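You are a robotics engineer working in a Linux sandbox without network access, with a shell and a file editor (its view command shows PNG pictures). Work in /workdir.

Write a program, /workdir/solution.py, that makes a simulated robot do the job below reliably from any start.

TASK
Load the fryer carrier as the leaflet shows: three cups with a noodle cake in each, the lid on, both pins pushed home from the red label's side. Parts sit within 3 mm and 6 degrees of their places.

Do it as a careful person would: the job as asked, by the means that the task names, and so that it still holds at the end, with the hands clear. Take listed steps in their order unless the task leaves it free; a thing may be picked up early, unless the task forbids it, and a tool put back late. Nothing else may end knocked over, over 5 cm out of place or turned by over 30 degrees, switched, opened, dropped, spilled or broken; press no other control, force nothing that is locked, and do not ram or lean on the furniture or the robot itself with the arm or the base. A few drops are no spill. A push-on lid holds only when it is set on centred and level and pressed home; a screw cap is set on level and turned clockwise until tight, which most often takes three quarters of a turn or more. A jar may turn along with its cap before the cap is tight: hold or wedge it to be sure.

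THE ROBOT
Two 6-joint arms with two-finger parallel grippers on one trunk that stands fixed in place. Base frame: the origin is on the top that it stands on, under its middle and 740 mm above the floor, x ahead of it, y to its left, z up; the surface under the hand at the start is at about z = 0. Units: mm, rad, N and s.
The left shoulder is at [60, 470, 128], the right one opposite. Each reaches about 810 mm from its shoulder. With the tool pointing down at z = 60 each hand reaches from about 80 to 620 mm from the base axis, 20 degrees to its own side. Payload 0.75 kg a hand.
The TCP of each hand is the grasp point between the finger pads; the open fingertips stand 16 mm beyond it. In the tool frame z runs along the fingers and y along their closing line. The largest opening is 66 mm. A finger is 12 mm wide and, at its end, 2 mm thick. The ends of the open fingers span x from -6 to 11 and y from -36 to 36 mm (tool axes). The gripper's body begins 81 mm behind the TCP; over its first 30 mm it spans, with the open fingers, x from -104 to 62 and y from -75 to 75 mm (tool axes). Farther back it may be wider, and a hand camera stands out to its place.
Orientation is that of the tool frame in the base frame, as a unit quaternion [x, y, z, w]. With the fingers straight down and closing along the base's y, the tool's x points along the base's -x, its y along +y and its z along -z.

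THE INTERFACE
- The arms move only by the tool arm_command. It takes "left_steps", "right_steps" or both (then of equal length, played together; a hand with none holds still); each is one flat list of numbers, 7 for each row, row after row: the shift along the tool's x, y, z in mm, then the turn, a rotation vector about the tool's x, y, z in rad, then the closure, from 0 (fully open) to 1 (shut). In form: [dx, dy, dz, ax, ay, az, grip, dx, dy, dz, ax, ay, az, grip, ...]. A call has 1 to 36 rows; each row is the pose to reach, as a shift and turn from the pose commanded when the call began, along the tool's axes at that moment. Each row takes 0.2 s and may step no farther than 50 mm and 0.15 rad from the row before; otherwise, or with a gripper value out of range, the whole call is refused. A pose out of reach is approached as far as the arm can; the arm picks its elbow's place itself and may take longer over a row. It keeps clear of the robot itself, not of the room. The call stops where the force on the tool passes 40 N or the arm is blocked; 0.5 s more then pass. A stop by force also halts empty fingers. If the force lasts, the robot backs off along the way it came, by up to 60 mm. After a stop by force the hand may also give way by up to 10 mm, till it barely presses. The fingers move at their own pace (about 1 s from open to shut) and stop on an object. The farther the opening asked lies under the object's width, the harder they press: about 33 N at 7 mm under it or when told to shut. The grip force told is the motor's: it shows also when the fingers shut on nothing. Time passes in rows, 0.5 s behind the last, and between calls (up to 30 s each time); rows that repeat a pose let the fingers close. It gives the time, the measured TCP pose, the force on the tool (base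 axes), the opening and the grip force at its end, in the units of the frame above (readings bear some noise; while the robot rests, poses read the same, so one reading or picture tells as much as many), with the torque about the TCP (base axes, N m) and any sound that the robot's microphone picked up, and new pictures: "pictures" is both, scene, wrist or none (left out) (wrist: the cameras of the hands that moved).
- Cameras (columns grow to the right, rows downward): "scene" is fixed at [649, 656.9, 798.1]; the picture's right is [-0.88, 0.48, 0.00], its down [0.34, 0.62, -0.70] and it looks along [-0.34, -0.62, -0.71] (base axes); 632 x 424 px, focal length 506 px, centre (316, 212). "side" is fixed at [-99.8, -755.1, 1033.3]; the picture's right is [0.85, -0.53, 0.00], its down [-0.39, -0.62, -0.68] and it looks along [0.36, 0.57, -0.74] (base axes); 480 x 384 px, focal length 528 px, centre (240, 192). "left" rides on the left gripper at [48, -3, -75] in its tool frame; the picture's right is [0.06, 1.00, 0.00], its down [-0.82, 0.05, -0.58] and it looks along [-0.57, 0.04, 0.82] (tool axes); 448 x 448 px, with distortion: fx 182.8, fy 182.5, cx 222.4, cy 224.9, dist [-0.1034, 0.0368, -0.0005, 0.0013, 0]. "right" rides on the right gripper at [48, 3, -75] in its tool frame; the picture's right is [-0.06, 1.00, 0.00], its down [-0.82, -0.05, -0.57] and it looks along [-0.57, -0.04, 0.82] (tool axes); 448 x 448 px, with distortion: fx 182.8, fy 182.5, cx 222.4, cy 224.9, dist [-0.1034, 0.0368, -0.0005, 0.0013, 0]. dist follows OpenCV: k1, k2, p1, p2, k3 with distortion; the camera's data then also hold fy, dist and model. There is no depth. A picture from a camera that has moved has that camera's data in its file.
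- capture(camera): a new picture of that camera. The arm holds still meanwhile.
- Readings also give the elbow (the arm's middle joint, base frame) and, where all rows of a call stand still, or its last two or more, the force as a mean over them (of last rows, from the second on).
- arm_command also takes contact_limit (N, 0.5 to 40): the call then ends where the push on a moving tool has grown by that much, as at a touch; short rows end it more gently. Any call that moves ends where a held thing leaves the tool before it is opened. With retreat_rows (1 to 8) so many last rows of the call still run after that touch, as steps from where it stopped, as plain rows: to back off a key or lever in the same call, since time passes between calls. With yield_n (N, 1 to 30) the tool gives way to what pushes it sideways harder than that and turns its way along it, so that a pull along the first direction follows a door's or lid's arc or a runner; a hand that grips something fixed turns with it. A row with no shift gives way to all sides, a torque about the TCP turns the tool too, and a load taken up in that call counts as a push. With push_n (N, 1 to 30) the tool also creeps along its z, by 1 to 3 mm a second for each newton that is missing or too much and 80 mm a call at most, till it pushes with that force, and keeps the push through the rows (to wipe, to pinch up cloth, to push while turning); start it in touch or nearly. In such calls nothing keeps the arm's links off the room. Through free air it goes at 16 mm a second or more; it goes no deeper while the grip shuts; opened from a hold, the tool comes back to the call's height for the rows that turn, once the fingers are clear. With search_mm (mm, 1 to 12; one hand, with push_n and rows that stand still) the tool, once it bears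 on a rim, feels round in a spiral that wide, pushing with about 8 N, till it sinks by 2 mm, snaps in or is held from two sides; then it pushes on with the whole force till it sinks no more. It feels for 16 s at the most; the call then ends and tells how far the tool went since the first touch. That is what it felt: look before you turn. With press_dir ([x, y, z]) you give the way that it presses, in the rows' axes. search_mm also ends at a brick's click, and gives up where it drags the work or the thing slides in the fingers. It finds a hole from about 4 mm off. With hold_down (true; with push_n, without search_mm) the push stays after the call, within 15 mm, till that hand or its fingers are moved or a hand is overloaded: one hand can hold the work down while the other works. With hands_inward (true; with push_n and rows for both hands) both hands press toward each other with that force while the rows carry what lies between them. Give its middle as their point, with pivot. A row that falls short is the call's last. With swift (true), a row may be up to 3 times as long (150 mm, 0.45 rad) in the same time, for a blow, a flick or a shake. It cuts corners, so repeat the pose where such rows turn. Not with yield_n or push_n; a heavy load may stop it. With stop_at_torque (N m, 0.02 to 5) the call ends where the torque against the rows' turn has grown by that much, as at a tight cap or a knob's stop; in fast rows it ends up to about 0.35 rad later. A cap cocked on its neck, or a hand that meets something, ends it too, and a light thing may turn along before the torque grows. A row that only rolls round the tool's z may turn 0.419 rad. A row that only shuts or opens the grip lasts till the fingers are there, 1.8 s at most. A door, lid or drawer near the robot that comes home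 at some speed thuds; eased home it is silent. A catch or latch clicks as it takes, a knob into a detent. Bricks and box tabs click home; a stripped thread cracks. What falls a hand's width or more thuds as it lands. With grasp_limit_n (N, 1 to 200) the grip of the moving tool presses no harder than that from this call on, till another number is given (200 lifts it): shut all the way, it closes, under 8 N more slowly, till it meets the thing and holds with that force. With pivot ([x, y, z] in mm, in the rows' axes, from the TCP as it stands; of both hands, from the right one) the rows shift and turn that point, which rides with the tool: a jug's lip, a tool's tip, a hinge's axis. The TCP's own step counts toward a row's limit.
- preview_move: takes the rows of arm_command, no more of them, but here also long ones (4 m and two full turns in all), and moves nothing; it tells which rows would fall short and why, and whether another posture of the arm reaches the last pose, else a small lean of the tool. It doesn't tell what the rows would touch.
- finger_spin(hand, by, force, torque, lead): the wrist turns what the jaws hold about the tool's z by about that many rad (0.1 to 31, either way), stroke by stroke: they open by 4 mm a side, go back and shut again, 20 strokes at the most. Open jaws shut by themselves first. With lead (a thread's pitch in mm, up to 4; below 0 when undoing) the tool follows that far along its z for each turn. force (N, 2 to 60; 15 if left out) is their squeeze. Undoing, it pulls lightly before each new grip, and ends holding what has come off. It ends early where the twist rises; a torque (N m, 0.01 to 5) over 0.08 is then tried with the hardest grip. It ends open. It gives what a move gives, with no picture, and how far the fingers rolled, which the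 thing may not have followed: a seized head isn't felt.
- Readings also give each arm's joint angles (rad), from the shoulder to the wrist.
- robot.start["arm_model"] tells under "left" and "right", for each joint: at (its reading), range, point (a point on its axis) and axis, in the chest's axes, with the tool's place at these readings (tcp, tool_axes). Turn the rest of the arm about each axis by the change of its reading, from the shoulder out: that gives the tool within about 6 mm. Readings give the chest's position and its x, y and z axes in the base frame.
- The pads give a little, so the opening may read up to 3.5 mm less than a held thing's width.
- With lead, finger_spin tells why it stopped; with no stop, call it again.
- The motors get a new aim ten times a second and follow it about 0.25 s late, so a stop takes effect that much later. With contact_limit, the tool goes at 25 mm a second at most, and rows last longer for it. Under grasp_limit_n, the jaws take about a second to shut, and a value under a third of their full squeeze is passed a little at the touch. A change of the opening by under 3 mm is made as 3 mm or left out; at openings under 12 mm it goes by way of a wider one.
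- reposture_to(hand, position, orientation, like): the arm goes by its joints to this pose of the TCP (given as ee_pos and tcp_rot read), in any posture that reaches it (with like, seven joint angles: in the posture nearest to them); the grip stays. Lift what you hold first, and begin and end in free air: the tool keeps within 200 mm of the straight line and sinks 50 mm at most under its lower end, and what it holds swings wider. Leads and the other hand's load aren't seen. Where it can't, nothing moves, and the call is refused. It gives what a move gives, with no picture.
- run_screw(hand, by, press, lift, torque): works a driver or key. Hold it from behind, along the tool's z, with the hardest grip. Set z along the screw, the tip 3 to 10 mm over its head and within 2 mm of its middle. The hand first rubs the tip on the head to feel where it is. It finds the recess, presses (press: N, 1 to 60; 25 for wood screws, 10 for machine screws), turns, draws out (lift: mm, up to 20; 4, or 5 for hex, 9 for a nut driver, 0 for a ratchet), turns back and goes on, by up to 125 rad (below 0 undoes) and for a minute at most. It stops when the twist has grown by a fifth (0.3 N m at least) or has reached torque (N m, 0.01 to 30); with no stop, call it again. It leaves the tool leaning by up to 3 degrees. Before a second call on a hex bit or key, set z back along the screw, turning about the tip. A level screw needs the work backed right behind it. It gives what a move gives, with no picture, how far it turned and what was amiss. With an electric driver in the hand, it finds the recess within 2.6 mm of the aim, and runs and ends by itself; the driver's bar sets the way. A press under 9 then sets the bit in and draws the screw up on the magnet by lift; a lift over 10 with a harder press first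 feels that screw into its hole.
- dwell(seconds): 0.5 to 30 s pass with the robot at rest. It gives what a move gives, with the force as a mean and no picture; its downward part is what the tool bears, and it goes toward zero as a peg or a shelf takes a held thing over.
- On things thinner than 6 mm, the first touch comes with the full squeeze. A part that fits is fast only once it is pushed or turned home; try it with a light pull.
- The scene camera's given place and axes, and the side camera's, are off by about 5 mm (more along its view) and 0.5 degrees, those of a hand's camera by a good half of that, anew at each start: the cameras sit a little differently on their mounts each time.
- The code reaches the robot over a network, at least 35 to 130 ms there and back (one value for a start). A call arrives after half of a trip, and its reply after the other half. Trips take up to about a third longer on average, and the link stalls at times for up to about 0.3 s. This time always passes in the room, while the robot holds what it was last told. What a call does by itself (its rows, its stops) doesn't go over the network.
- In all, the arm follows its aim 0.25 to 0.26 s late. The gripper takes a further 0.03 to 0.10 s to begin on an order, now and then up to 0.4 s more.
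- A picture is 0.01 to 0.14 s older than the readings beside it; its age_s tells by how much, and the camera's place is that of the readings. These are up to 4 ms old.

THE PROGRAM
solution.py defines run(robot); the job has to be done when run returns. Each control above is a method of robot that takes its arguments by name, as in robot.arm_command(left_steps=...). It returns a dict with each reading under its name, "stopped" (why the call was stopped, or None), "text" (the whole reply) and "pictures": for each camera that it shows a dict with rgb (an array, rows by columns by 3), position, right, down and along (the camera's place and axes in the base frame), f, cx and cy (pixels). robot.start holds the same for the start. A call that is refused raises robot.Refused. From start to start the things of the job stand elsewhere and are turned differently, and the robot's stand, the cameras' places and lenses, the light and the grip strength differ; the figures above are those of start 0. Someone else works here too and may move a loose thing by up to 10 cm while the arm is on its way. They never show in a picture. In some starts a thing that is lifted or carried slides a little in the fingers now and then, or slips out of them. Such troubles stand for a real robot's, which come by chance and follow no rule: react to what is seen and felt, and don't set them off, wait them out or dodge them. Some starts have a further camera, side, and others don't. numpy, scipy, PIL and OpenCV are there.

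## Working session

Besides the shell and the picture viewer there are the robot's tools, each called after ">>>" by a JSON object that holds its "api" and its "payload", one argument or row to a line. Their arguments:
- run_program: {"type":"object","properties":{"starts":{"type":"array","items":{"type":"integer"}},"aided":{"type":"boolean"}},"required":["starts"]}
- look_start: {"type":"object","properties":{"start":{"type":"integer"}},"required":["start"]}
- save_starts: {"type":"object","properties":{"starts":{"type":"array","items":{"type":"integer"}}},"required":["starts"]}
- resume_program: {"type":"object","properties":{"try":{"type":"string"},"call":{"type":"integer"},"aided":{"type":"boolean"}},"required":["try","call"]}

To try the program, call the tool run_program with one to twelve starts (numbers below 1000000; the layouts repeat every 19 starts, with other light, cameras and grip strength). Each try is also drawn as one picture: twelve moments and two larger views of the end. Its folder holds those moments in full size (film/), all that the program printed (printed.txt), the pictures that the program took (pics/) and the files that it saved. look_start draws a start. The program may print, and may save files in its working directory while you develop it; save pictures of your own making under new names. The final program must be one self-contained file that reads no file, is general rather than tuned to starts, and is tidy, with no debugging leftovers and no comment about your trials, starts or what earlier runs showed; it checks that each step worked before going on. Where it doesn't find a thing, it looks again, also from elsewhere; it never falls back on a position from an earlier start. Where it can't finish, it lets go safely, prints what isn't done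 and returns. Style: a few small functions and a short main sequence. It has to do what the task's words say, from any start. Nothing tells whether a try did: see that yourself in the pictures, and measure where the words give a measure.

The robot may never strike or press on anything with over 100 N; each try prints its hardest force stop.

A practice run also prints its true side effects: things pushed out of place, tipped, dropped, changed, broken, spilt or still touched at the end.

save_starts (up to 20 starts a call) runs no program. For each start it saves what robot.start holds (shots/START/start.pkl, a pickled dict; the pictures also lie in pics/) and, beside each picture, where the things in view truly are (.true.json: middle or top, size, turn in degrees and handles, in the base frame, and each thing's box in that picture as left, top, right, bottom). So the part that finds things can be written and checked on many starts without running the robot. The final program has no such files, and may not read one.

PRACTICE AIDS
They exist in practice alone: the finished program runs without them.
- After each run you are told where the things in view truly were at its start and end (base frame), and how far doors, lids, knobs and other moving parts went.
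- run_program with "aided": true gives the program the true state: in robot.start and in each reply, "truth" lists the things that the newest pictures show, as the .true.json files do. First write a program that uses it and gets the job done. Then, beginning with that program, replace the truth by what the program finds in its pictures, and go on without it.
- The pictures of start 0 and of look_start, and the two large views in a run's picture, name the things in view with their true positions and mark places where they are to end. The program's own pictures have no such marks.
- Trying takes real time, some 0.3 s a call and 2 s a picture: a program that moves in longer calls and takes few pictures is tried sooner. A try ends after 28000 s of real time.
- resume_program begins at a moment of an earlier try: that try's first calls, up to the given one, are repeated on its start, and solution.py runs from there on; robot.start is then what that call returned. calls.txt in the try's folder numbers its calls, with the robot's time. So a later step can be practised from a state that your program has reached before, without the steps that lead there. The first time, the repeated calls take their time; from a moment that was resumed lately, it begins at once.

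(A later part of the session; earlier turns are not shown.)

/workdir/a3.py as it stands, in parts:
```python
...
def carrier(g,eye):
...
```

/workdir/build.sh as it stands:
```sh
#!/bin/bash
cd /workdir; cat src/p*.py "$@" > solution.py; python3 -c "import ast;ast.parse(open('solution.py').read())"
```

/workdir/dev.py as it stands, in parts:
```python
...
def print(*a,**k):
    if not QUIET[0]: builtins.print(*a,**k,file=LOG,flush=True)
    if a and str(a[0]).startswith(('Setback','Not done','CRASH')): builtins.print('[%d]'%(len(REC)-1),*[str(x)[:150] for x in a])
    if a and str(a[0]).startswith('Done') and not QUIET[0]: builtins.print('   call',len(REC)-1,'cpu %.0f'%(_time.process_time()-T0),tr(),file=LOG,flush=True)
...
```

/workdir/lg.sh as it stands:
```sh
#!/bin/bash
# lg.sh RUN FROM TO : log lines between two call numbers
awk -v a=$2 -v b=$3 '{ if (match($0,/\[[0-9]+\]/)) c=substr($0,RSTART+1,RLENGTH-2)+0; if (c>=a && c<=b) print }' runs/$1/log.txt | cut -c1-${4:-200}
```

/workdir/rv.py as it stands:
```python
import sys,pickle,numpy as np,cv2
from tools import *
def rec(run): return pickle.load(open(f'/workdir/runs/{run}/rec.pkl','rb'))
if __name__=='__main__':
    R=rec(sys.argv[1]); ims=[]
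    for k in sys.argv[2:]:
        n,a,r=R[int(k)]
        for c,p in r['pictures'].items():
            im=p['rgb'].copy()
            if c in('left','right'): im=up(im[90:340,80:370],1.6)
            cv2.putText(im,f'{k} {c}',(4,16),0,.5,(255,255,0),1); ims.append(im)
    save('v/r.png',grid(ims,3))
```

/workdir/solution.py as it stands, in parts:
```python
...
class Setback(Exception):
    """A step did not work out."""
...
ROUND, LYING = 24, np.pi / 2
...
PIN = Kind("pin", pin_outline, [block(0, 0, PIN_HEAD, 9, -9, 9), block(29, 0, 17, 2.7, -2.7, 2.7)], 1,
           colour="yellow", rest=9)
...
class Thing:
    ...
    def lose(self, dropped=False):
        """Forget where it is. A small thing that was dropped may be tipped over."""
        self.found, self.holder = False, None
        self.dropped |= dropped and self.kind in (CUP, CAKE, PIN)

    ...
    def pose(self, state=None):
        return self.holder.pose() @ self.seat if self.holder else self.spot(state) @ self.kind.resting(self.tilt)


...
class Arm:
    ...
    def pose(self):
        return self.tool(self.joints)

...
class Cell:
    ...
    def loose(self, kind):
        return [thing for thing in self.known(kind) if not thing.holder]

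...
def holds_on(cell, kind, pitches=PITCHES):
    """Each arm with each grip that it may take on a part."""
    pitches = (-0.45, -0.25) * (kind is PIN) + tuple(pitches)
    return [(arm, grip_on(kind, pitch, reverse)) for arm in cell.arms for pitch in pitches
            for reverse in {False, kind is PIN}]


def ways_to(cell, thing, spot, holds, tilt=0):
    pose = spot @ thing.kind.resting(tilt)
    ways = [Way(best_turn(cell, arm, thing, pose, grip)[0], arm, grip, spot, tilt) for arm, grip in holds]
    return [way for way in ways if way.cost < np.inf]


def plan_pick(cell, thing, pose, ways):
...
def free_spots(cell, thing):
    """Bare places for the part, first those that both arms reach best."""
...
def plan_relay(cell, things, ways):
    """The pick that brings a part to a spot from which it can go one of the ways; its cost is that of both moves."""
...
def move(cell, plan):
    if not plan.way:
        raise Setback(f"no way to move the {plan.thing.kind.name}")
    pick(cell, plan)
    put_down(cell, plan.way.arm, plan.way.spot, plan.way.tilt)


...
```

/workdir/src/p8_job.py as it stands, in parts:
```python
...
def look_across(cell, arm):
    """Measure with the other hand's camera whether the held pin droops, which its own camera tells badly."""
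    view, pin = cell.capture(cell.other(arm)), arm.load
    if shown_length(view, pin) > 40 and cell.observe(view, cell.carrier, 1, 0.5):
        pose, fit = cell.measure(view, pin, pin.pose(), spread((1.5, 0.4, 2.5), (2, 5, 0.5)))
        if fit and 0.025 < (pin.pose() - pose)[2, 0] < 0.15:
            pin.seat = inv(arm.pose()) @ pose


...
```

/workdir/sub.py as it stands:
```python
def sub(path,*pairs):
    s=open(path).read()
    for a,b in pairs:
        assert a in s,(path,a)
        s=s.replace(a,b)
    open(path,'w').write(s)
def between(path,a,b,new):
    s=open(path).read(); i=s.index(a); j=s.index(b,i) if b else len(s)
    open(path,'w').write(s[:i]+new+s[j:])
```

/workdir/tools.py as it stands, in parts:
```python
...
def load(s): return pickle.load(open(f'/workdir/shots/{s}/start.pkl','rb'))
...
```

```bash
cd /workdir && ./lg.sh 055_start145 448 515 | cut -c1-220; cat fv.py; python3 - <<'E'
import pickle
R=pickle.load(open('/workdir/runs/055_start145/rec.pkl','rb'))
for i in range(449,482):
    r=R[i][2]
    print(i,R[i][0],r.get('left_ee_pos'),r.get('left_force'),r.get('left_joint angles'))
E
```

```text
CONFIRM [448] pin False  [ 301.5 -163. ] [ 301.5 -163. ] -11  tilt 1.6
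CONFIRM [448] pin True sure [116. 360.] [124.9 367.6] -96 err 21.1 -6 tilt 1.6
CONFIRM [461] pin True sure [124.9 367.6] [124.7 367.6] 16 err 20.9 106 tilt 1.6
PICK [461] pin left cost 5.2 [127.4 358.   17.9] pitch 0.72 [ 1.1  0.1  2.4 -0.1  1.3 -0.1]
  fit 399 [465] obse pin 0.77 len 60 moved [ 0.4 -0.2  0. ] [ 0.   0.  -0.4] at [125.1 367.4  12. ]
  fit 400 [467] obse pin 0.74 len 88 moved [ 0.  -0.6 -0. ] [0.  0.  0.3] at [124.8 367.   12. ]
   [468] ["left hand out of reach, approached as far as the arm can: row 2 (row 2: the arm would meet the robot's body; short by 9.0 mm and 0.0 rad)"]
   [469] ["left hand out of reach, approached as far as the arm can: row 1 (row 1: the arm would meet the robot's body; short by 9.0 mm and 0.017 rad)"]
   [470] ["left hand out of reach, approached as far as the arm can: row 1 (row 1: the arm would meet the robot's body; short by 9.0 mm and 0.017 rad)"]
   [471] ["left hand out of reach, approached as far as the arm can: row 1 (row 1: the arm would meet the robot's body; short by 9.0 mm and 0.017 rad)"]
   [472] ["left hand out of reach, approached as far as the arm can: row 1 (row 1: the arm would meet the robot's body; short by 8.0 mm and 0.017 rad)"]
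   [473] ["left hand out of reach, approached as far as the arm can: row 1 (row 1: the arm would meet the robot's body; short by 8.0 mm and 0.017 rad)"]
   [474] ["left hand out of reach, approached as far as the arm can: row 1 (row 1: the arm would meet the robot's body; short by 8.0 mm and 0.017 rad)"]
   [475] ["left hand out of reach, approached as far as the arm can: row 1 (row 1: the arm would meet the robot's body; short by 8.0 mm and 0.017 rad)"]
  settle False 8 [-0.9  1.9  8.3] [ 0.3  0.4 -0.2]
   [476] ["left hand out of reach, approached as far as the arm can: row 1 (row 1: the arm would meet the robot's body; short by 5.0 mm and 0.0 rad)"]
   [477] ["left hand out of reach, approached as far as the arm can: row 1 (row 1: the arm would meet the robot's body; short by 4.0 mm and 0.0 rad)"]
   [478] ["left hand out of reach, approached as far as the arm can: row 1 (row 1: the arm would meet the robot's body; short by 4.0 mm and 0.0 rad)"]
   [479] ["left hand out of reach, approached as far as the arm can: row 1 (row 1: the arm would meet the robot's body; short by 4.0 mm and 0.0 rad)"]
   [480] ["left hand out of reach, approached as far as the arm can: row 1 (row 1: the arm would meet the robot's body; short by 4.0 mm and 0.0 rad)"]
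  lower [480] False 5 [-0.9  1.9 72.3] [ 0.3  0.4 -0.2] [-1.4, -1.1, 5.4]
Setback: the hand doesn't get down to the pin
CONFIRM [495] pin True sure [124.7 367.6] [125.1 367.1] 13 err 21.5 103 tilt 1.6
PICK [495] pin left cost 6.3 [127.3 357.4  17.9] pitch 0.72 [ 1.2  0.1  2.4 -0.1  1.3 -0.2]
  fit 429 [499] obse pin 0.76 len 60 moved [-0.4  0.5  0. ] [ 0.   0.  -0.6] at [124.7 367.6  12. ]
  fit 430 [501] obse pin 0.73 len 91 moved [-0.2  0.8 -0. ] [0.  0.  0.6] at [124.9 367.9  12. ]
   [502] ["left hand out of reach, approached as far as the arm can: row 2 (row 2: the arm would meet the robot's body; short by 6.0 mm and 0.0 rad)"]
   [503] ["left hand out of reach, approached as far as the arm can: row 1 (row 1: the arm would meet the robot's body; short by 7.0 mm and 0.017 rad)"]
   [504] ["left hand out of reach, approached as far as the arm can: row 1 (row 1: the arm would meet the robot's body; short by 7.0 mm and 0.0 rad)"]
   [505] ["left hand out of reach, approached as far as the arm can: row 1 (row 1: the arm would meet the robot's body; short by 7.0 mm and 0.0 rad)"]
   [506] ["left hand out of reach, approached as far as the arm can: row 1 (row 1: the arm would meet the robot's body; short by 7.0 mm and 0.0 rad)"]
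   [507] ["left hand out of reach, approached as far as the arm can: row 1 (row 1: the arm would meet the robot's body; short by 6.0 mm and 0.0 rad)"]
   [508] ["left hand out of reach, approached as far as the arm can: row 1 (row 1: the arm would meet the robot's body; short by 7.0 mm and 0.0 rad)"]
   [509] ["left hand out of reach, approached as far as the arm can: row 1 (row 1: the arm would meet the robot's body; short by 6.0 mm and 0.0 rad)"]
  settle False 8 [0.1 0.6 6.5] [0.  0.3 0.1]
   [510] ["left hand out of reach, approached as far as the arm can: row 1 (row 1: the arm would meet the robot's body; short by 5.0 mm and 0.0 rad)"]
   [511] ["left hand out of reach, approached as far as the arm can: row 1 (row 1: the arm would meet the robot's body; short by 5.0 mm and 0.0 rad)"]
   [512] ["left hand out of reach, approached as far as the arm can: row 1 (row 1: the arm would meet the robot's body; short by 4.0 mm and 0.0 rad)"]
   [513] ["left hand out of reach, approached as far as the arm can: row 1 (row 1: the arm would meet the robot's body; short by 3.0 mm and 0.0 rad)"]
   [514] ["left hand out of reach, approached as far as the arm can: row 1 (row 1: the arm would meet the robot's body; short by 4.0 mm and 0.0 rad)"]
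  lower [514] False 5 [ 0.1  0.6 70.5] [0.  0.3 0.1] [2.1, 0.5, 5.4]
Setback: the hand doesn't get down to the pin
# fv.py RUN:k ... full pictures
import sys
from rv import *
ims=[]; C={}
for a in sys.argv[1:]:
    if ':' in a: run,a=a.split(':')
    R=C.setdefault(run,None) or rec(run); C[run]=R
    for c,p in (R[int(a)][2].get('pictures') or {}).items():
        im=cv2.resize(p['rgb'],(448,448)).copy(); cv2.putText(im,f'{a} {c}',(4,16),0,.5,(255,255,0),1); ims.append(im)
save('/workdir/v/r.png',grid(ims,3))
449 arm_command [302.9, 470.1, 228.6] [9.5, -0.8, 4.1] [-0.021, -0.358, 0.0, 1.936, 0.024, 1.604, -0.063]
450 arm_command [302.9, 470.1, 228.6] [8.4, 0.1, 4.4] [-0.021, -0.358, 0.0, 1.936, 0.024, 1.604, -0.063]
451 arm_command [230.1, 374.7, 172.0] [7.4, -2.3, 3.7] [0.49, -0.511, 0.0, 2.241, 0.019, 1.445, -2.023]
452 arm_command [199.9, 365.4, 145.3] [7.1, -3.4, 3.7] [0.614, -0.565, 0.0, 2.367, 0.024, 1.375, -2.546]
453 capture None None None
454 arm_command [199.8, 361.7, 146.5] [-3.5, 2.7, -2.3] [0.632, -0.562, 0.0, 2.36, 0.024, 1.375, -1.477]
455 capture None None None
456 arm_command [144.0, 330.0, 144.3] [5.6, -5.9, 3.2] [1.002, -0.606, 0.0, 2.395, 0.023, 1.395, -0.054]
457 capture None None None
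458 arm_command [94.1, 297.1, 144.6] [1.3, 1.7, 6.2] [1.356, -0.562, 0.0, 2.367, 0.019, 1.37, 1.358]
459 capture None None None
460 arm_command [93.4, 297.7, 146.5] [-1.5, -0.7, -6.2] [1.353, -0.562, 0.0, 2.36, 0.024, 1.381, 2.402]
461 capture None None None
462 arm_command [123.0, 360.7, 167.8] [-4.2, 6.5, -3.5] [1.141, -0.246, 0.0, 2.224, -0.063, 1.904, -0.161]
463 arm_command [123.6, 361.8, 169.2] [-3.4, 7.7, -3.0] [1.141, -0.244, 0.0, 2.222, -0.068, 1.915, -0.195]
464 arm_command [123.6, 361.8, 169.1] [-3.3, 6.7, -2.7] [1.141, -0.243, 0.0, 2.222, -0.068, 1.915, -0.195]
465 capture None None None
466 arm_command [121.7, 364.0, 101.7] [-1.4, -0.9, 5.9] [1.143, -0.117, 0.0, 2.358, -0.061, 1.658, -0.175]
467 capture None None None
468 arm_command [122.2, 363.7, 94.5] [-1.3, -1.7, 5.4] [1.143, -0.098, 0.0, 2.367, -0.061, 1.63, -0.175]
469 arm_command [122.2, 363.7, 94.5] [-0.9, -1.7, 6.0] [1.143, -0.098, 0.0, 2.367, -0.061, 1.63, -0.175]
470 arm_command [122.2, 363.7, 94.5] [-0.4, -1.0, 5.6] [1.143, -0.098, 0.0, 2.367, -0.061, 1.63, -0.175]
471 arm_command [122.2, 363.7, 94.5] [-0.5, -1.5, 6.0] [1.143, -0.098, 0.0, 2.367, -0.061, 1.63, -0.175]
472 arm_command [122.2, 363.7, 94.5] [-1.2, -1.5, 5.4] [1.143, -0.098, 0.0, 2.367, -0.061, 1.63, -0.175]
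473 arm_command [122.2, 363.7, 94.5] [-1.1, -0.6, 5.1] [1.143, -0.098, 0.0, 2.367, -0.061, 1.63, -0.175]
474 arm_command [122.2, 363.7, 94.5] [0.1, -0.7, 6.2] [1.143, -0.098, 0.0, 2.367, -0.061, 1.63, -0.175]
475 arm_command [122.2, 363.7, 94.5] [-0.7, -1.0, 4.9] [1.143, -0.098, 0.0, 2.367, -0.061, 1.63, -0.175]
476 arm_command [122.2, 363.7, 94.5] [-0.6, -0.8, 5.8] [1.143, -0.098, 0.0, 2.367, -0.061, 1.63, -0.175]
477 arm_command [122.2, 363.7, 94.5] [-1.3, -0.9, 6.4] [1.143, -0.098, 0.0, 2.367, -0.061, 1.63, -0.175]
478 arm_command [122.2, 363.7, 94.5] [-0.4, -0.2, 5.7] [1.143, -0.098, 0.0, 2.367, -0.061, 1.63, -0.175]
479 arm_command [122.2, 363.7, 94.5] [-0.5, -1.7, 6.0] [1.143, -0.098, 0.0, 2.367, -0.061, 1.63, -0.175]
480 arm_command [122.2, 363.7, 94.5] [-1.4, -1.1, 5.4] [1.143, -0.098, 0.0, 2.367, -0.061, 1.63, -0.175]
481 arm_command [121.7, 364.5, 93.8] [0.7, -1.4, 4.2] [1.143, -0.098, 0.0, 2.372, -0.061, 1.628, -0.175]
```

```bash
cd /workdir && cat > stand.py <<'E'
_lock=lock; ONCE=[1]
def lock(cell,y):
    if y>0 and ONCE:
        ONCE.pop(); pin=cell.loose(PIN)[0]
        holds=holds_on(cell,PIN,(0.72,0.85,-0.72,-0.85))
        ways=[w for s in itertools.islice(free_spots(cell,pin),0,200,16) for w in ways_to(cell,pin,s,holds,LYING)]
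        plan=plan_pick(cell,pin,pin.pose(),ways)
        if not plan.way:
            move(cell,plan_relay(cell,[pin],ways)); plan=plan_pick(cell,pin,pin.pose(),ways)
        move(cell,plan); pin.lose(dropped=True); cell.carrier.lose(); raise Setback('test: pin stood on its head, carrier forgotten')
    _lock(cell,y)
E
echo "052_start145 379" > resume.txt; ./build.sh dev.py stand.py; sed -i 's/if fit and 0.025 < (pin.pose() - pose)\[2, 0\] < 0.15:/if fit and (QUIET[0] or 0.025 < (pin.pose() - pose)[2, 0] < 0.15):/' solution.py && grep -c "QUIET\[0\] or 0.025" solution.py
```

```text
1
```

>>> {"api": "resume_program", "payload": {
  "try": "052_start145",
  "call": 379,
  "aided": true
}}

```text
start 145: the program ran to its end; ended at 1096 s after 174 calls; force stops 0; side effects: none; picture: runs/056_start145/film.png
truly, at the start (base frame, mm): fryer carrier middle [359.0, 68.0, 43.0], turned -86.0 degrees; perforated steel cup middle [109.0, 152.0, 23.0], turned 174.0 degrees; small noodle cake middle [224.0, -212.0, 22.0], turned -97.0 degrees; perforated steel cup middle [228.0, 372.0, 23.0], turned -13.0 degrees; small noodle cake middle [278.0, -295.0, 22.0], turned -57.0 degrees; perforated steel cup middle [230.0, 267.0, 23.0], turned -157.0 degrees; small noodle cake middle [353.0, -229.0, 22.0], turned -17.0 degrees; carrier lid middle [569.0, 297.0, 16.0], turned 3.0 degrees; brass locking pin middle [151.0, 244.0, 9.0], turned -164.0 degrees; brass locking pin middle [112.0, 36.0, 9.0], turned 80.0 degrees; white cake dish middle [283.0, -257.0, 8.0], turned -97.0 degrees; leaflet middle [616.0, -128.0, 133.0], turned -89.0 degrees
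truly, at the end (base frame, mm): fryer carrier middle [356.0, 67.0, 43.0], turned -86.0 degrees; perforated steel cup middle [286.0, -6.0, 31.0], turned -163.0 degrees; perforated steel cup middle [282.0, 62.0, 31.0], turned -113.0 degrees; small noodle cake middle [275.0, 130.0, 30.0], turned -128.0 degrees; perforated steel cup middle [277.0, 131.0, 31.0], turned 176.0 degrees; small noodle cake middle [286.0, -5.0, 30.0], turned -1.0 degrees; carrier lid middle [282.0, 63.0, 70.0], turned -86.0 degrees; brass locking pin middle [271.0, 174.0, 67.0], turned 93.0 degrees; brass locking pin middle [286.0, -49.0, 67.0], turned -86.0 degrees; white cake dish middle [283.0, -257.0, 8.0], turned -97.0 degrees
[98] Setback: the left arm stopped in row 7 (left hand): the held thing left the tool; the commanded pose is now the measured one
[393] Setback: the right arm stopped in row 29 (right hand): the held thing left the tool; the commanded pose is now the measured one
[436] Setback: the left arm stopped in row 8 (left hand): the held thing left the tool; the commanded pose is now the measured one
```

```bash
cd /workdir && python3 - <<'E'
from sub import *
sub('stand.py',("        ONCE.pop(); pin=cell.loose(PIN)[0]","        pin=cell.loose(PIN)[0]"),("move(cell,plan); pin.lose","move(cell,plan); ONCE.pop(); pin.lose"))
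E
./lg.sh 056_start145 379 470 | grep -v "  fit" | cut -c1-180;  ./build.sh dev.py stand.py; sed -i 's/if fit and 0.025 < (pin.pose() - pose)\[2, 0\] < 0.15:/if fit and (QUIET[0] or 0.025 < (pin.pose() - pose)[2, 0] < 0.15):/' solution.py && grep -c "QUIET\[0\] or 0.025" solution.py
```

```text
  settle True 1 [ 1.   0.5 -1.2] [ 0.3  0.1 -0. ]
  lower [388] True 2 [-0.7 -0.2  1.8] [-0.  -0.1  0.3] [0.4, -5.9, 4.8]
  settle True 0 [-0.7 -0.2  1.8] [-0.  -0.1  0.3]
  fingers [389] right 0 18.5 23.7
  load [390] pin ref [ 0.   0.  -0.4] [0.3 0.6 0.5]
   [393] ['heard: thud', 'stopped in row 29 (right hand): the held thing left the tool; the commanded pose is now the measured one']
Setback: the right arm stopped in row 29 (right hand): the held thing left the tool; the commanded pose is now the measured one
CONFIRM [398] pin True  [ 88. 216.] [ 87.5 217. ] 105 err 2.2 -1 tilt 0.0
CONFIRM [411] pin True sure [ 87.5 217. ] [ 88.7 215.7] 106 err 3.0 0 tilt 0.0
CONFIRM [423] pin True sure [ 88.7 215.7] [ 88.2 215.5] 106 err 2.6 -0 tilt 0.0
  pin_effort [0. 0. 0.] 10.8
PICK [423] pin left cost 11.6 [ 89.6 210.8  19.6] pitch 0.25 [1.4 0.1 2.2 0.1 1.1 0. ]
  settle True 1 [-0.5  1.2 -0.7] [ 0.1 -0.2  0. ]
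  lower [431] True 2 [0.4 0.8 1. ] [-0.2  0.1  0.1] [0.9, -1.5, 4.7]
  settle True 0 [0.4 0.8 1. ] [-0.2  0.1  0.1]
  fingers [432] left 0 17.6 24.2
  load [433] pin ref [-0.8 -0.   0.8] [ 0.3 -0.4 -0.5]
   [436] ['heard: thud', 'stopped in row 8 (left hand): the held thing left the tool; the commanded pose is now the measured one']
Setback: the left arm stopped in row 8 (left hand): the held thing left the tool; the commanded pose is now the measured one
CONFIRM [442] pin True  [ 300. -164.] [ 289.4 -146.6] 160 err 98.8 70 tilt 1.6
CONFIRM [454] pin False  [ 289.4 -146.6] [ 289.4 -146.6] 160  tilt 1.6
CONFIRM [454] pin True  [184.  92.] [182.8  92.6] 158 err 36.7 180 tilt 0.0
CONFIRM [468] pin True sure [182.8  92.6] [182.9  92.7] 157 err 36.7 179 tilt 0.0
1
```

>>> {"api": "resume_program", "payload": {
  "try": "052_start145",
  "call": 379,
  "aided": true
}}

```text
start 145: the program ran to its end; ended at 1093 s after 210 calls; force stops 0; side effects: none; picture: runs/057_start145/film.png
truly, at the start (base frame, mm): fryer carrier middle [359.0, 68.0, 43.0], turned -86.0 degrees; perforated steel cup middle [109.0, 152.0, 23.0], turned 174.0 degrees; small noodle cake middle [224.0, -212.0, 22.0], turned -97.0 degrees; perforated steel cup middle [228.0, 372.0, 23.0], turned -13.0 degrees; small noodle cake middle [278.0, -295.0, 22.0], turned -57.0 degrees; perforated steel cup middle [230.0, 267.0, 23.0], turned -157.0 degrees; small noodle cake middle [353.0, -229.0, 22.0], turned -17.0 degrees; carrier lid middle [569.0, 297.0, 16.0], turned 3.0 degrees; brass locking pin middle [151.0, 244.0, 9.0], turned -164.0 degrees; brass locking pin middle [112.0, 36.0, 9.0], turned 80.0 degrees; white cake dish middle [283.0, -257.0, 8.0], turned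 -97.0 degrees; leaflet middle [616.0, -128.0, 133.0], turned -89.0 degrees
truly, at the end (base frame, mm): fryer carrier middle [354.0, 68.0, 43.0], turned -86.0 degrees; perforated steel cup middle [285.0, -6.0, 31.0], turned -163.0 degrees; perforated steel cup middle [281.0, 62.0, 31.0], turned -112.0 degrees; perforated steel cup middle [275.0, 131.0, 31.0], turned 177.0 degrees; carrier lid middle [281.0, 63.0, 70.0], turned -86.0 degrees; brass locking pin middle [269.0, 174.0, 67.0], turned -86.0 degrees; brass locking pin middle [285.0, -49.0, 67.0], turned -86.0 degrees; white cake dish middle [283.0, -257.0, 8.0], turned -97.0 degrees
[98] Setback: the left arm stopped in row 7 (left hand): the held thing left the tool; the commanded pose is now the measured one
[404] Setback: test: pin stood on its head, carrier forgotten
```

```bash
cd /workdir && ./lg.sh 057_start145 404 500 | grep -v "  fit" | cut -c1-150 | head -30; rm -f resume.txt; ./build.sh dev.py; df -h /workdir | tail -1
```

```text
CONFIRM [409] pin True  [164. -56.] [161.1 -55.9] -135 err 18.1 135 tilt 1.6
CONFIRM [420] pin True sure [161.1 -55.9] [161.  -57.5] -102 err 16.5 168 tilt 1.6
CONFIRM [458] carrier True sure [292.2  53.6] [283.8  59.7] 3 err 3.6 -0 tilt 0.0
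CONFIRM [470] pin True sure [160.7 -57.3] [160.8 -57.6] -12 err 16.3 -102 tilt 1.6
PICK [470] pin right cost 5.9 [152.4 -63.   17.9] pitch 0.72 [ 1.6  0.3  2.2 -1.2  0.6 -1.1]
  settle True 2 [ 0.7 -0.3 -0.9] [-0.1 -0.1 -0.1]
  lower [479] True 2 [-0.5 -0.4 -1.8] [-0.3  0.3 -0. ] [-0.3, -1.3, 3.6]
  settle True 0 [-0.5 -0.4 -1.8] [-0.3  0.3 -0. ]
  fingers [480] right 0 17.6 23.9
  load [481] pin ref [-1.1  0.2  0.1] [ 0.1  0.9 -0.1]
  load [486] pin  [0.2 0.1 0.1] [-0.3  0.3 -0.2]
  lower [488] True 2 [-0.3  1.6  0.7] [ 0.1  0.5 -0.3] [-5.4, -13.8, 5.5]
/dev/vda        252G   15G   67G  18% /
```

>>> {"api": "run_program", "payload": {
  "starts": [152,153,155,156,157,159,160,161],
  "aided": true
}}

```text
start 152: the program ran to its end; ended at 808 s after 456 calls; force stops 1, the hardest at 40 N; side effects: none; picture: runs/058_start152/film.png
truly, at the start (base frame, mm): fryer carrier middle [364.0, 50.0, 43.0], turned -90.0 degrees; perforated steel cup middle [294.0, 276.0, 23.0], turned -109.0 degrees; small noodle cake middle [247.0, -193.0, 22.0], turned -97.0 degrees; perforated steel cup middle [254.0, 415.0, 23.0], turned -97.0 degrees; small noodle cake middle [302.0, -275.0, 22.0], turned -57.0 degrees; perforated steel cup middle [194.0, 26.0, 23.0], turned -5.0 degrees; small noodle cake middle [376.0, -208.0, 22.0], turned -17.0 degrees; carrier lid middle [541.0, 280.0, 16.0], turned 165.0 degrees; brass locking pin middle [188.0, 247.0, 9.0], turned -64.0 degrees; brass locking pin middle [169.0, 172.0, 9.0], turned 120.0 degrees; white cake dish middle [307.0, -237.0, 8.0], turned -97.0 degrees; leaflet middle [610.0, -162.0, 133.0], turned -87.0 degrees
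truly, at the end (base frame, mm): fryer carrier middle [357.0, 55.0, 43.0], turned -90.0 degrees; perforated steel cup middle [281.0, 123.0, 31.0], turned -139.0 degrees; small noodle cake middle [281.0, 123.0, 30.0], turned -152.0 degrees; perforated steel cup middle [282.0, 55.0, 31.0], turned -155.0 degrees; small noodle cake middle [284.0, -12.0, 30.0], turned -36.0 degrees; perforated steel cup middle [283.0, -13.0, 31.0], turned 97.0 degrees; small noodle cake middle [280.0, 55.0, 30.0], turned -21.0 degrees; carrier lid middle [282.0, 54.0, 70.0], turned -90.0 degrees; brass locking pin middle [280.0, -57.0, 67.0], turned -89.0 degrees; brass locking pin middle [279.0, 167.0, 67.0], turned -90.0 degrees; white cake dish middle [307.0, -237.0, 8.0], turned -97.0 degrees; leaflet middle [610.0, -162.0, 133.0], turned -87.0 degrees
[121] Setback: the cup is not where it was
[273] Setback: the left arm stopped in row 4 (left hand): the force on the tool passed its limit at 40 N (the readings are from after the stop); the commanded pose i

start 153: the program ran to its end; ended at 773 s after 448 calls; force stops 0; side effects: none; picture: runs/058_start153/film.png
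truly, at the start (base frame, mm): fryer carrier middle [401.0, 121.0, 43.0], turned -95.0 degrees; perforated steel cup middle [207.0, 345.0, 23.0], turned 79.0 degrees; small noodle cake middle [256.0, -163.0, 22.0], turned -76.0 degrees; perforated steel cup middle [216.0, 189.0, 23.0], turned 138.0 degrees; small noodle cake middle [337.0, -220.0, 22.0], turned -36.0 degrees; perforated steel cup middle [254.0, 454.0, 23.0], turned 18.0 degrees; small noodle cake middle [382.0, -132.0, 22.0], turned 4.0 degrees; carrier lid middle [522.0, 368.0, 16.0], turned -171.0 degrees; brass locking pin middle [78.0, 284.0, 9.0], turned 172.0 degrees; brass locking pin middle [78.0, 124.0, 9.0], turned 170.0 degrees; white cake dish middle [328.0, -183.0, 8.0], turned -76.0 degrees; leaflet middle [663.0, -164.0, 133.0], turned -86.0 degrees
truly, at the end (base frame, mm): fryer carrier middle [391.0, 116.0, 43.0], turned -96.0 degrees; perforated steel cup middle [309.0, 56.0, 31.0], turned 38.0 degrees; small noodle cake middle [323.0, 191.0, 30.0], turned -104.0 degrees; perforated steel cup middle [323.0, 191.0, 31.0], turned 56.0 degrees; small noodle cake middle [315.0, 123.0, 30.0], turned -102.0 degrees; perforated steel cup middle [316.0, 124.0, 31.0], turned 3.0 degrees; small noodle cake middle [310.0, 56.0, 30.0], turned 6.0 degrees; carrier lid middle [316.0, 123.0, 70.0], turned 84.0 degrees; brass locking pin middle [325.0, 235.0, 67.0], turned -96.0 degrees; brass locking pin middle [302.0, 13.0, 67.0], turned -96.0 degrees; white cake dish middle [328.0, -183.0, 8.0], turned -76.0 degrees

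start 155: the program ran to its end; ended at 812 s after 488 calls; force stops 0; side effects: none; picture: runs/058_start155/film.png
truly, at the start (base frame, mm): fryer carrier middle [429.0, 16.0, 43.0], turned -92.0 degrees; perforated steel cup middle [254.0, 18.0, 23.0], turned -108.0 degrees; small noodle cake middle [327.0, -252.0, 22.0], turned -104.0 degrees; perforated steel cup middle [400.0, 343.0, 23.0], turned 8.0 degrees; small noodle cake middle [371.0, -341.0, 22.0], turned -64.0 degrees; perforated steel cup middle [403.0, 257.0, 23.0], turned -117.0 degrees; small noodle cake middle [453.0, -284.0, 22.0], turned -24.0 degrees; carrier lid middle [583.0, 311.0, 16.0], turned 42.0 degrees; brass locking pin middle [145.0, 256.0, 9.0], turned 19.0 degrees; brass locking pin middle [244.0, -80.0, 9.0], turned -29.0 degrees; white cake dish middle [380.0, -304.0, 8.0], turned -104.0 degrees; leaflet middle [684.0, -212.0, 133.0], turned -89.0 degrees
truly, at the end (base frame, mm): fryer carrier middle [422.0, 18.0, 43.0], turned -93.0 degrees; perforated steel cup middle [345.0, -46.0, 31.0], turned -80.0 degrees; small noodle cake middle [345.0, -47.0, 30.0], turned -88.0 degrees; perforated steel cup middle [348.0, 22.0, 31.0], turned 35.0 degrees; small noodle cake middle [352.0, 90.0, 30.0], turned -112.0 degrees; perforated steel cup middle [351.0, 90.0, 31.0], turned -166.0 degrees; small noodle cake middle [349.0, 22.0, 30.0], turned 0.0 degrees; carrier lid middle [347.0, 23.0, 70.0], turned -93.0 degrees; brass locking pin middle [351.0, 135.0, 67.0], turned -93.0 degrees; brass locking pin middle [338.0, -89.0, 67.0], turned -93.0 degrees; white cake dish middle [380.0, -304.0, 8.0], turned -104.0 degrees

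start 156: the program ran to its end; ended at 799 s after 454 calls; force stops 0; side effects: none; picture: runs/058_start156/film.png
truly, at the start (base frame, mm): fryer carrier middle [343.0, 47.0, 43.0], turned -90.0 degrees; perforated steel cup middle [158.0, 66.0, 23.0], turned 130.0 degrees; small noodle cake middle [226.0, -187.0, 22.0], turned -81.0 degrees; perforated steel cup middle [206.0, 366.0, 23.0], turned -19.0 degrees; small noodle cake middle [303.0, -251.0, 22.0], turned -41.0 degrees; perforated steel cup middle [88.0, 217.0, 23.0], turned -179.0 degrees; small noodle cake middle [355.0, -167.0, 22.0], turned -1.0 degrees; carrier lid middle [469.0, 435.0, 16.0], turned -35.0 degrees; brass locking pin middle [386.0, 241.0, 9.0], turned -89.0 degrees; brass locking pin middle [171.0, 254.0, 9.0], turned -170.0 degrees; white cake dish middle [297.0, -214.0, 8.0], turned -81.0 degrees; leaflet middle [597.0, -241.0, 133.0], turned -83.0 degrees
truly, at the end (base frame, mm): fryer carrier middle [340.0, 47.0, 43.0], turned -91.0 degrees; perforated steel cup middle [265.0, 48.0, 31.0], turned 99.0 degrees; small noodle cake middle [265.0, -21.0, 30.0], turned -99.0 degrees; perforated steel cup middle [266.0, 116.0, 31.0], turned -78.0 degrees; small noodle cake middle [265.0, 114.0, 30.0], turned 93.0 degrees; perforated steel cup middle [265.0, -20.0, 31.0], turned -164.0 degrees; small noodle cake middle [264.0, 47.0, 30.0], turned 60.0 degrees; carrier lid middle [266.0, 47.0, 70.0], turned -91.0 degrees; brass locking pin middle [261.0, -64.0, 67.0], turned -91.0 degrees; brass locking pin middle [264.0, 160.0, 67.0], turned -91.0 degrees; white cake dish middle [297.0, -214.0, 8.0], turned -81.0 degrees; leaflet middle [597.0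, -241.0, 133.0], turned -83.0 degrees
[201] Setback: the cake doesn't go in

start 157: the program ran to its end; ended at 1222 s after 668 calls; force stops 0; side effects: none; picture: runs/058_start157/film.png
truly, at the start (base frame, mm): fryer carrier middle [428.0, 1.0, 43.0], turned -87.0 degrees; perforated steel cup middle [114.0, 87.0, 23.0], turned -75.0 degrees; small noodle cake middle [343.0, -267.0, 22.0], turned -91.0 degrees; perforated steel cup middle [206.0, 16.0, 23.0], turned -152.0 degrees; small noodle cake middle [407.0, -342.0, 22.0], turned -51.0 degrees; perforated steel cup middle [475.0, 232.0, 23.0], turned 89.0 degrees; small noodle cake middle [473.0, -268.0, 22.0], turned -11.0 degrees; carrier lid middle [589.0, 323.0, 16.0], turned -90.0 degrees; brass locking pin middle [230.0, 371.0, 9.0], turned -162.0 degrees; brass locking pin middle [288.0, 247.0, 9.0], turned -36.0 degrees; white cake dish middle [407.0, -304.0, 8.0], turned -91.0 degrees; leaflet middle [675.0, -181.0, 133.0], turned -89.0 degrees
truly, at the end (base frame, mm): fryer carrier middle [422.0, 1.0, 43.0], turned -87.0 degrees; perforated steel cup middle [347.0, -3.0, 31.0], turned -34.0 degrees; small noodle cake middle [348.0, -2.0, 30.0], turned -45.0 degrees; perforated steel cup middle [351.0, -71.0, 31.0], turned -88.0 degrees; small noodle cake middle [352.0, -69.0, 30.0], turned -51.0 degrees; perforated steel cup middle [344.0, 66.0, 31.0], turned -139.0 degrees; small noodle cake middle [343.0, 65.0, 30.0], turned -34.0 degrees; carrier lid middle [348.0, -3.0, 70.0], turned -87.0 degrees; brass locking pin middle [338.0, 109.0, 67.0], turned -87.0 degrees; brass locking pin middle [351.0, -115.0, 67.0], turned -87.0 degrees; white cake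 dish middle [407.0, -304.0, 8.0], turned -91.0 degrees
[98] Setback: the left arm stopped in row 4 (left hand): the held thing left the tool; the commanded pose is now the measured one
[187] Setback: the left arm stopped in row 7 (left hand): the held thing left the tool; the commanded pose is now the measured one
[246] Setback: the cake has slipped
[488] Setback: the right arm stopped in row 5 (right hand): the held thing left the tool; the commanded pose is now the measured one

start 159: the program ran to its end; ended at 970 s after 555 calls; force stops 0; side effects: none; picture: runs/058_start159/film.png
truly, at the start (base frame, mm): fryer carrier middle [398.0, 87.0, 43.0], turned -91.0 degrees; perforated steel cup middle [206.0, 337.0, 23.0], turned 31.0 degrees; small noodle cake middle [182.0, -169.0, 22.0], turned -76.0 degrees; perforated steel cup middle [168.0, 91.0, 23.0], turned -142.0 degrees; small noodle cake middle [263.0, -226.0, 22.0], turned -36.0 degrees; perforated steel cup middle [406.0, 289.0, 23.0], turned 12.0 degrees; small noodle cake middle [308.0, -138.0, 22.0], turned 4.0 degrees; carrier lid middle [633.0, 316.0, 16.0], turned 82.0 degrees; brass locking pin middle [236.0, 240.0, 9.0], turned -14.0 degrees; brass locking pin middle [130.0, 197.0, 9.0], turned -168.0 degrees; white cake dish middle [254.0, -189.0, 8.0], turned -76.0 degrees; leaflet middle [664.0, -102.0, 133.0], turned -95.0 degrees
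truly, at the end (base frame, mm): fryer carrier middle [395.0, 89.0, 43.0], turned -91.0 degrees; perforated steel cup middle [319.0, 22.0, 31.0], turned 30.0 degrees; small noodle cake middle [319.0, 90.0, 30.0], turned 36.0 degrees; perforated steel cup middle [319.0, 90.0, 31.0], turned -102.0 degrees; small noodle cake middle [321.0, 159.0, 30.0], turned -57.0 degrees; perforated steel cup middle [321.0, 158.0, 31.0], turned 1.0 degrees; small noodle cake middle [319.0, 23.0, 30.0], turned 17.0 degrees; carrier lid middle [319.0, 91.0, 70.0], turned 89.0 degrees; brass locking pin middle [319.0, 203.0, 67.0], turned -91.0 degrees; brass locking pin middle [315.0, -21.0, 67.0], turned -91.0 degrees; white cake dish middle [254.0, -189.0, 8.0], turned -76.0 degrees
[116] Setback: the cup is not where it was
[187] Setback: the cake has slipped

start 160: the program ran to its end; ended at 762 s after 427 calls; force stops 0; side effects: none; picture: runs/058_start160/film.png
truly, at the start (base frame, mm): fryer carrier middle [424.0, 12.0, 43.0], turned -92.0 degrees; perforated steel cup middle [211.0, 58.0, 23.0], turned 174.0 degrees; small noodle cake middle [341.0, -218.0, 22.0], turned -100.0 degrees; perforated steel cup middle [184.0, 246.0, 23.0], turned 65.0 degrees; small noodle cake middle [393.0, -302.0, 22.0], turned -60.0 degrees; perforated steel cup middle [621.0, 316.0, 23.0], turned 117.0 degrees; small noodle cake middle [470.0, -239.0, 22.0], turned -20.0 degrees; carrier lid middle [277.0, 364.0, 16.0], turned -178.0 degrees; brass locking pin middle [173.0, -47.0, 9.0], turned 84.0 degrees; brass locking pin middle [262.0, -33.0, 9.0], turned 17.0 degrees; white cake dish middle [399.0, -265.0, 8.0], turned -100.0 degrees
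truly, at the end (base frame, mm): fryer carrier middle [417.0, 13.0, 43.0], turned -93.0 degrees; perforated steel cup middle [339.0, -51.0, 31.0], turned 158.0 degrees; small noodle cake middle [339.0, -49.0, 30.0], turned -34.0 degrees; perforated steel cup middle [343.0, 16.0, 31.0], turned 77.0 degrees; small noodle cake middle [347.0, 83.0, 30.0], turned -126.0 degrees; perforated steel cup middle [346.0, 84.0, 31.0], turned 55.0 degrees; small noodle cake middle [341.0, 15.0, 30.0], turned -7.0 degrees; carrier lid middle [342.0, 17.0, 70.0], turned 87.0 degrees; brass locking pin middle [334.0, -96.0, 67.0], turned -93.0 degrees; brass locking pin middle [344.0, 129.0, 67.0], turned -93.0 degrees; white cake dish middle [399.0, -265.0, 8.0], turned -100.0 degrees; leaflet middle [675.0, -262.0, 133.0], turned -93.0 degrees

start 161: the program ran to its end; ended at 1173 s after 632 calls; force stops 0; side effects: none; picture: runs/058_start161/film.png
truly, at the start (base frame, mm): fryer carrier middle [401.0, 123.0, 43.0], turned -84.0 degrees; perforated steel cup middle [225.0, 407.0, 23.0], turned 153.0 degrees; small noodle cake middle [185.0, -110.0, 22.0], turned -110.0 degrees; perforated steel cup middle [187.0, 296.0, 23.0], turned -91.0 degrees; small noodle cake middle [220.0, -203.0, 22.0], turned -70.0 degrees; perforated steel cup middle [360.0, 494.0, 23.0], turned 154.0 degrees; small noodle cake middle [307.0, -156.0, 22.0], turned -30.0 degrees; carrier lid middle [549.0, 435.0, 16.0], turned 14.0 degrees; brass locking pin middle [431.0, 308.0, 9.0], turned 72.0 degrees; brass locking pin middle [157.0, 205.0, 9.0], turned -57.0 degrees; white cake dish middle [233.0, -168.0, 8.0], turned -110.0 degrees; leaflet middle [664.0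, -46.0, 133.0], turned -88.0 degrees
truly, at the end (base frame, mm): fryer carrier middle [343.0, 97.0, 43.0], turned -84.0 degrees; perforated steel cup middle [262.0, 158.0, 31.0], turned 108.0 degrees; small noodle cake middle [276.0, 22.0, 30.0], turned -84.0 degrees; perforated steel cup middle [268.0, 90.0, 31.0], turned -162.0 degrees; small noodle cake middle [264.0, 158.0, 30.0], turned -28.0 degrees; perforated steel cup middle [276.0, 22.0, 31.0], turned 54.0 degrees; small noodle cake middle [268.0, 92.0, 30.0], turned -70.0 degrees; carrier lid middle [268.0, 89.0, 70.0], turned -84.0 degrees; brass locking pin middle [277.0, -22.0, 67.0], turned -84.0 degrees; brass locking pin middle [255.0, 201.0, 67.0], turned -85.0 degrees; white cake dish middle [233.0, -168.0, 8.0], turned -110.0 degrees
[47] Setback: the carrier is not seen well
[257] Setback: the left arm stopped in row 4 (left hand): the held thing left the tool; the commanded pose is now the measured one
```

```bash
cd /workdir && ./lg.sh 058_start152 255 300 170; echo; ./lg.sh 058_start156 185 215 170; python3 br.py '058_*'
```

```text
  lower [257] True 2 [-0.   1.4 -0.1] [ 0.1 -0.1 -0.1] [4.3, -0.3, 4.2]
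  settle True 0 [-0.   1.4 -0.1] [ 0.1 -0.1 -0.1]
  fingers [258] left 0 15.5 33.1
  fit 161 [259] meas lid 0.73 len 975 moved [-0.3  0.1 -0.3] [-0.  -0.1  0.1] at [540.8 282.7  -0.3]
  fit 162 [259] meas lid 0.73 len 975 moved [-0.3  0.1 -0.3] [-0.  -0.1  0.1] at [540.8 282.7  -0.3]
  load [259] lid ref [0.4 0.  0.2] [-0.  -0.1 -0.1]
  fit 163 [263] meas lid 0.71 len 978 moved [-0.   0.2  0.2] [-0.8  0.2 -0.2] at [220.4  52.6 137.6]
  fit 164 [263] meas lid 0.71 len 981 moved [-0.   0.2  0.2] [-0.8  0.2 -0.2] at [220.4  52.6 137.6]
  load [263] lid  [ 0.2  0.  -0.3] [ 0.1 -0.7  0.1]
  fit 165 [263] obse carrier 0.71 len 686 moved [0.2 0.2 0. ] [-0.1  0.1 -0.3] at [290.2  52.2   0. ]
  fit 166 [266] meas lid 0.71 len 976 moved [ 0.   0.1 -0.1] [-0.7  0.1 -0.1] at [290.7  52.1  95. ]
  fit 167 [266] meas lid 0.71 len 976 moved [ 0.   0.2 -0.1] [-0.7  0.1 -0.1] at [290.7  52.1  95. ]
  load [266] lid  [0.2 0.  0.1] [ 0.1 -0.7  0.1]
  fit 168 [266] obse carrier 0.69 len 546 moved [3.3 1.1 0.1] [-0.  -0.  -0.4] at [293.3  53.1   0.1]
  settle True 1 [-0.2 -0.6 -0.5] [-0.2  0.2  0.2]
  feel [268] True 1 [-1.2 -0.8  1. ] [-0.1 -0.2 -0.4] [2.1, -5.6, 6.1]
   [273] ['stopped in row 4 (left hand): the force on the tool passed its limit at 40 N (the readings are from after the stop); the commanded pose is now the measured one
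Setback: the left arm stopped in row 4 (left hand): the force on the tool passed its limit at 40 N (the readings are from after the stop); the commanded pose is now the m
  fit 169 [281] meas lid 0.49 len 947 moved [-0.1 -0.   7.6] [-2.4 -0.7 -0.4] at [223.6  54.  144.5]
  fit 170 [281] meas lid 0.72 len 927 moved [ 0.  -1.2  5.2] [-7.  -0.2 -0.4] at [223.8  52.8 142.1]
  load [281] lid TURNED [-1.   0.  -5.1] [0.2 7.  0.4]
  fit 171 [281] obse carrier 0.69 len 550 moved [-3.3  0.1 -1.4] [0.1 0.6 0.2] at [290.   53.2  -1.4]
  fit 172 [284] meas lid 0.73 len 926 moved [ 0.   0.2 -0.1] [ 0.  -0.1 -0.1] at [292.3  54.4  96. ]
  fit 173 [284] meas lid 0.73 len 926 moved [ 0.   0.2 -0.1] [ 0.  -0.1 -0.1] at [292.3  54.4  96. ]
  load [284] lid  [-0.1  0.   0.1] [ 0.1 -0.   0.1]
  fit 174 [284] obse carrier 0.70 len 544 moved [ 1.6 -2.   0.3] [-0.  -0.1  0.9] at [293.1  51.2   0.3]
  settle True 3 [0.3 0.  1. ] [0.  0.1 0.1]
  feel [288] True 1 [-1.2 -1.2  1.6] [-0.3 -0.1 -0.3] [0.7, -3.1, 4.7]
  lower [290] True 2 [-0.3  0.4  1. ] [ 0.  -0.1 -0. ] [-1.4, -1.6, 6.0]
  fit 175 [291] meas lid 0.72 len 853 moved [-0.   0.2 -0.2] [-0.1  0.1 -0.3] at [291.6  52.9  53.5]
  fit 176 [291] meas lid 0.72 len 848 moved [-0.   0.2 -0.2] [-0.1  0.1 -0.3] at [291.6  52.9  53.5]
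  load [291] lid  [-0.1 -0.   0.2] [-0.   0.1  0.3]
  fit 177 [294] obse carrier 0.73 len 1101 moved [-1.2  0.7  0.1] [ 0.2  0.2 -0.1] at [290.7  53.1   0.1]
  fit 178 [294] meas lid 0.66 len 1233 moved [ 0.7 -0.9  0.9] [-0.1 -0.2 -0. ] at [291.8  51.7  54.5]
Done: lid
   call 294 cpu 73 rier(365,50,43|-90,0) cup(290,119,31|-139,0) cake(290,118,30|-153,0) cup(290,50,31|-156,0) cake(292,-16,30|-37,0) cup(291,-18,31|97,0) cake(288,51,30|-
  pin_effort [0. 0. 0.] 11.3
PICK [294] pin left cost 10.6 [174.8 242.4  20.6] pitch 0.05 [ 1.1 -0.1  2.4 -0.   0.8  1.7]
  fit 179 [298] obse pin 0.67 len 168 moved [-0.1  0.6 -0. ] [ 0. -0.  1.] at [172.9 242.2   9. ]
  fit 180 [300] obse pin 0.76 len 257 moved [-0.2 -0.   0.4] [-0.  -0.   0.8] at [172.8 241.7   9.4]
  settle True 1 [ 0.6  0.9 -0.5] [0.2 0.1 0.1]

  fit 127 [186] meas cake 0.77 len 193 moved [ 0.4  0.5 -0.6] [ 0.2 -1.1  0. ] at [276.   48.4 133. ]
  fit 128 [186] meas cake 0.77 len 189 moved [ 1.1  1.1 -0.4] [ 5.2 -6.2 -0. ] at [276.7  49.  133.2]
  yellow 0 0.97
  load [186] cake  [-0.  0. -0.] [ 0.  -0.1 -0. ]
  fit 129 [186] obse carrier 0.75 len 965 moved [-0.6  0.3  0.6] [0. 0. 0.] at [271.6  47.6   0.6]
  fit 130 [188] meas cake 0.77 len 189 moved [ 0.6  0.6 -0.9] [ 0. -1. -0.] at [273.6  47.2  66.1]
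  fit 131 [188] meas cake 0.78 len 190 moved [ 1.2  1.2 -0.7] [ 4.3 -5.2 -0.1] at [274.2  47.8  66.2]
  yellow 0 0.96
  load [188] cake  [-0.   0.  -0.1] [ 0. -0. -0.]
  fit 132 [188] obse carrier 0.73 len 703 moved [ 0.6 -0.6  0.4] [ 0.1 -0.2 -0.1] at [272.7  46.6   0.4]
  settle True 5 [-0.3 -0.7 -0.1] [ 0.1 -0.3  0.1]
  ENTRY a cake right 0.25 0.7 -0.3 -0.0 -1.4 0.4 0.4 -0.0 0.0
  lower [196] True 2 [1.3 0.9 1.8] [ 0.4  0.  -0.1] [1.7, 2.0, 3.4]
  settle False 5 [1.2 1.1 4.4] [ 0.3 -0.2 -0.1]
Setback: the cake doesn't go in
  yellow 0 0.95
  yellow 0 0.96
  fit 133 [208] meas cake 0.77 len 193 moved [-0.2  0.3 -0.5] [ 1.1 -0.4 -0. ] at [272.7  46.4 124.6]
  fit 134 [208] meas cake 0.78 len 193 moved [-0.2  0.9  0.2] [ 9.5 -0.6 -0.1] at [272.7  47.  125.2]
  yellow 0 0.97
  load [208] cake  [0.  0.  0.2] [-0.  -0.1  0. ]
  fit 135 [208] obse carrier 0.74 len 986 moved [-0.1 -0.1 -0. ] [ 0.2 -0.1  0. ] at [272.  47.  -0.]
  fit 136 [210] meas cake 0.77 len 194 moved [-0.   0.1 -0.2] [ 1.  -0.8  0. ] at [271.6  45.9  68.3]
  fit 137 [210] meas cake 0.78 len 190 moved [0.1 0.6 0.5] [ 8.9 -0.3 -0.1] at [271.8  46.3  69. ]
  yellow 0 0.97
  load [210] cake  [0.  0.  0.1] [ 0.1 -0.  -0. ]
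  fit 138 [210] obse carrier 0.72 len 1157 moved [-0.8 -0.6 -0.3] [-0.3 -0.1  0.2] at [271.3  46.3  -0.3]
  settle True 1 [-0.4  0.4  0. ] [ 0.1  0.1 -0. ]
  ENTRY a cake right 0.25 -0.4 0.4 0.0 0.0 0.0 0.5 -0.1 0.0
  lower [214] True 2 [ 0.5 -0.1 -0.3] [0.1 0.1 0.1] [0.9, 2.8, 3.6]
  settle True 0 [ 0.5 -0.1 -0.3] [0.1 0.1 0.1]
058_start152 left brace y -14 post -110 dist 98 turn 0 shift 0 [('0', '21.0')]
058_start152 right brace y 20 post 112 dist 92 turn 0 shift 0 [('0', '19.3')]
058_start153 left brace y -18 post -102 dist 94 turn 0 shift 0 [('0', '20.2')]
058_start153 right brace y 27 post 112 dist 85 turn 0 shift 0 [('0', '25.4')]
058_start155 left brace y -20 post -113 dist 92 turn 0 shift 0 [('0', '19.9')]
058_start155 right brace y 17 post 110 dist 95 turn 0 shift 1 [('0', '-0.1'), ('2', '-0.9'), ('-2', '21.4')]
058_start156 left brace y -19 post -112 dist 93 turn 0 shift 1 [('0', '22.8')]
058_start156 right brace y -12 post 117 dist 124 turn -1 shift 1 [('0', '23.2')]
058_start157 left brace y -16 post -112 dist 96 turn 0 shift 1 [('0', '20.9')]
058_start157 right brace y 16 post 112 dist 96 turn 0 shift 0 [('0', '18.4')]
058_start159 left brace y -15 post -111 dist 97 turn 0 shift 0 [('0', '24.1')]
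058_start159 right brace y 18 post 115 dist 94 turn 0 shift 1 [('0', '0.5'), ('2', '18.6')]
058_start160 left brace y -15 post -121 dist 97 turn 0 shift 0 [('0', '18.8')]
058_start160 right brace y 15 post 111 dist 97 turn 0 shift 0 [('0', '19.9')]
058_start161 left brace y 12 post -111 dist 124 turn 0 shift 0 [('0', '21.8')]
058_start161 right brace y 19 post 117 dist 93 turn 0 shift 0 [('0', '21.1')]
```

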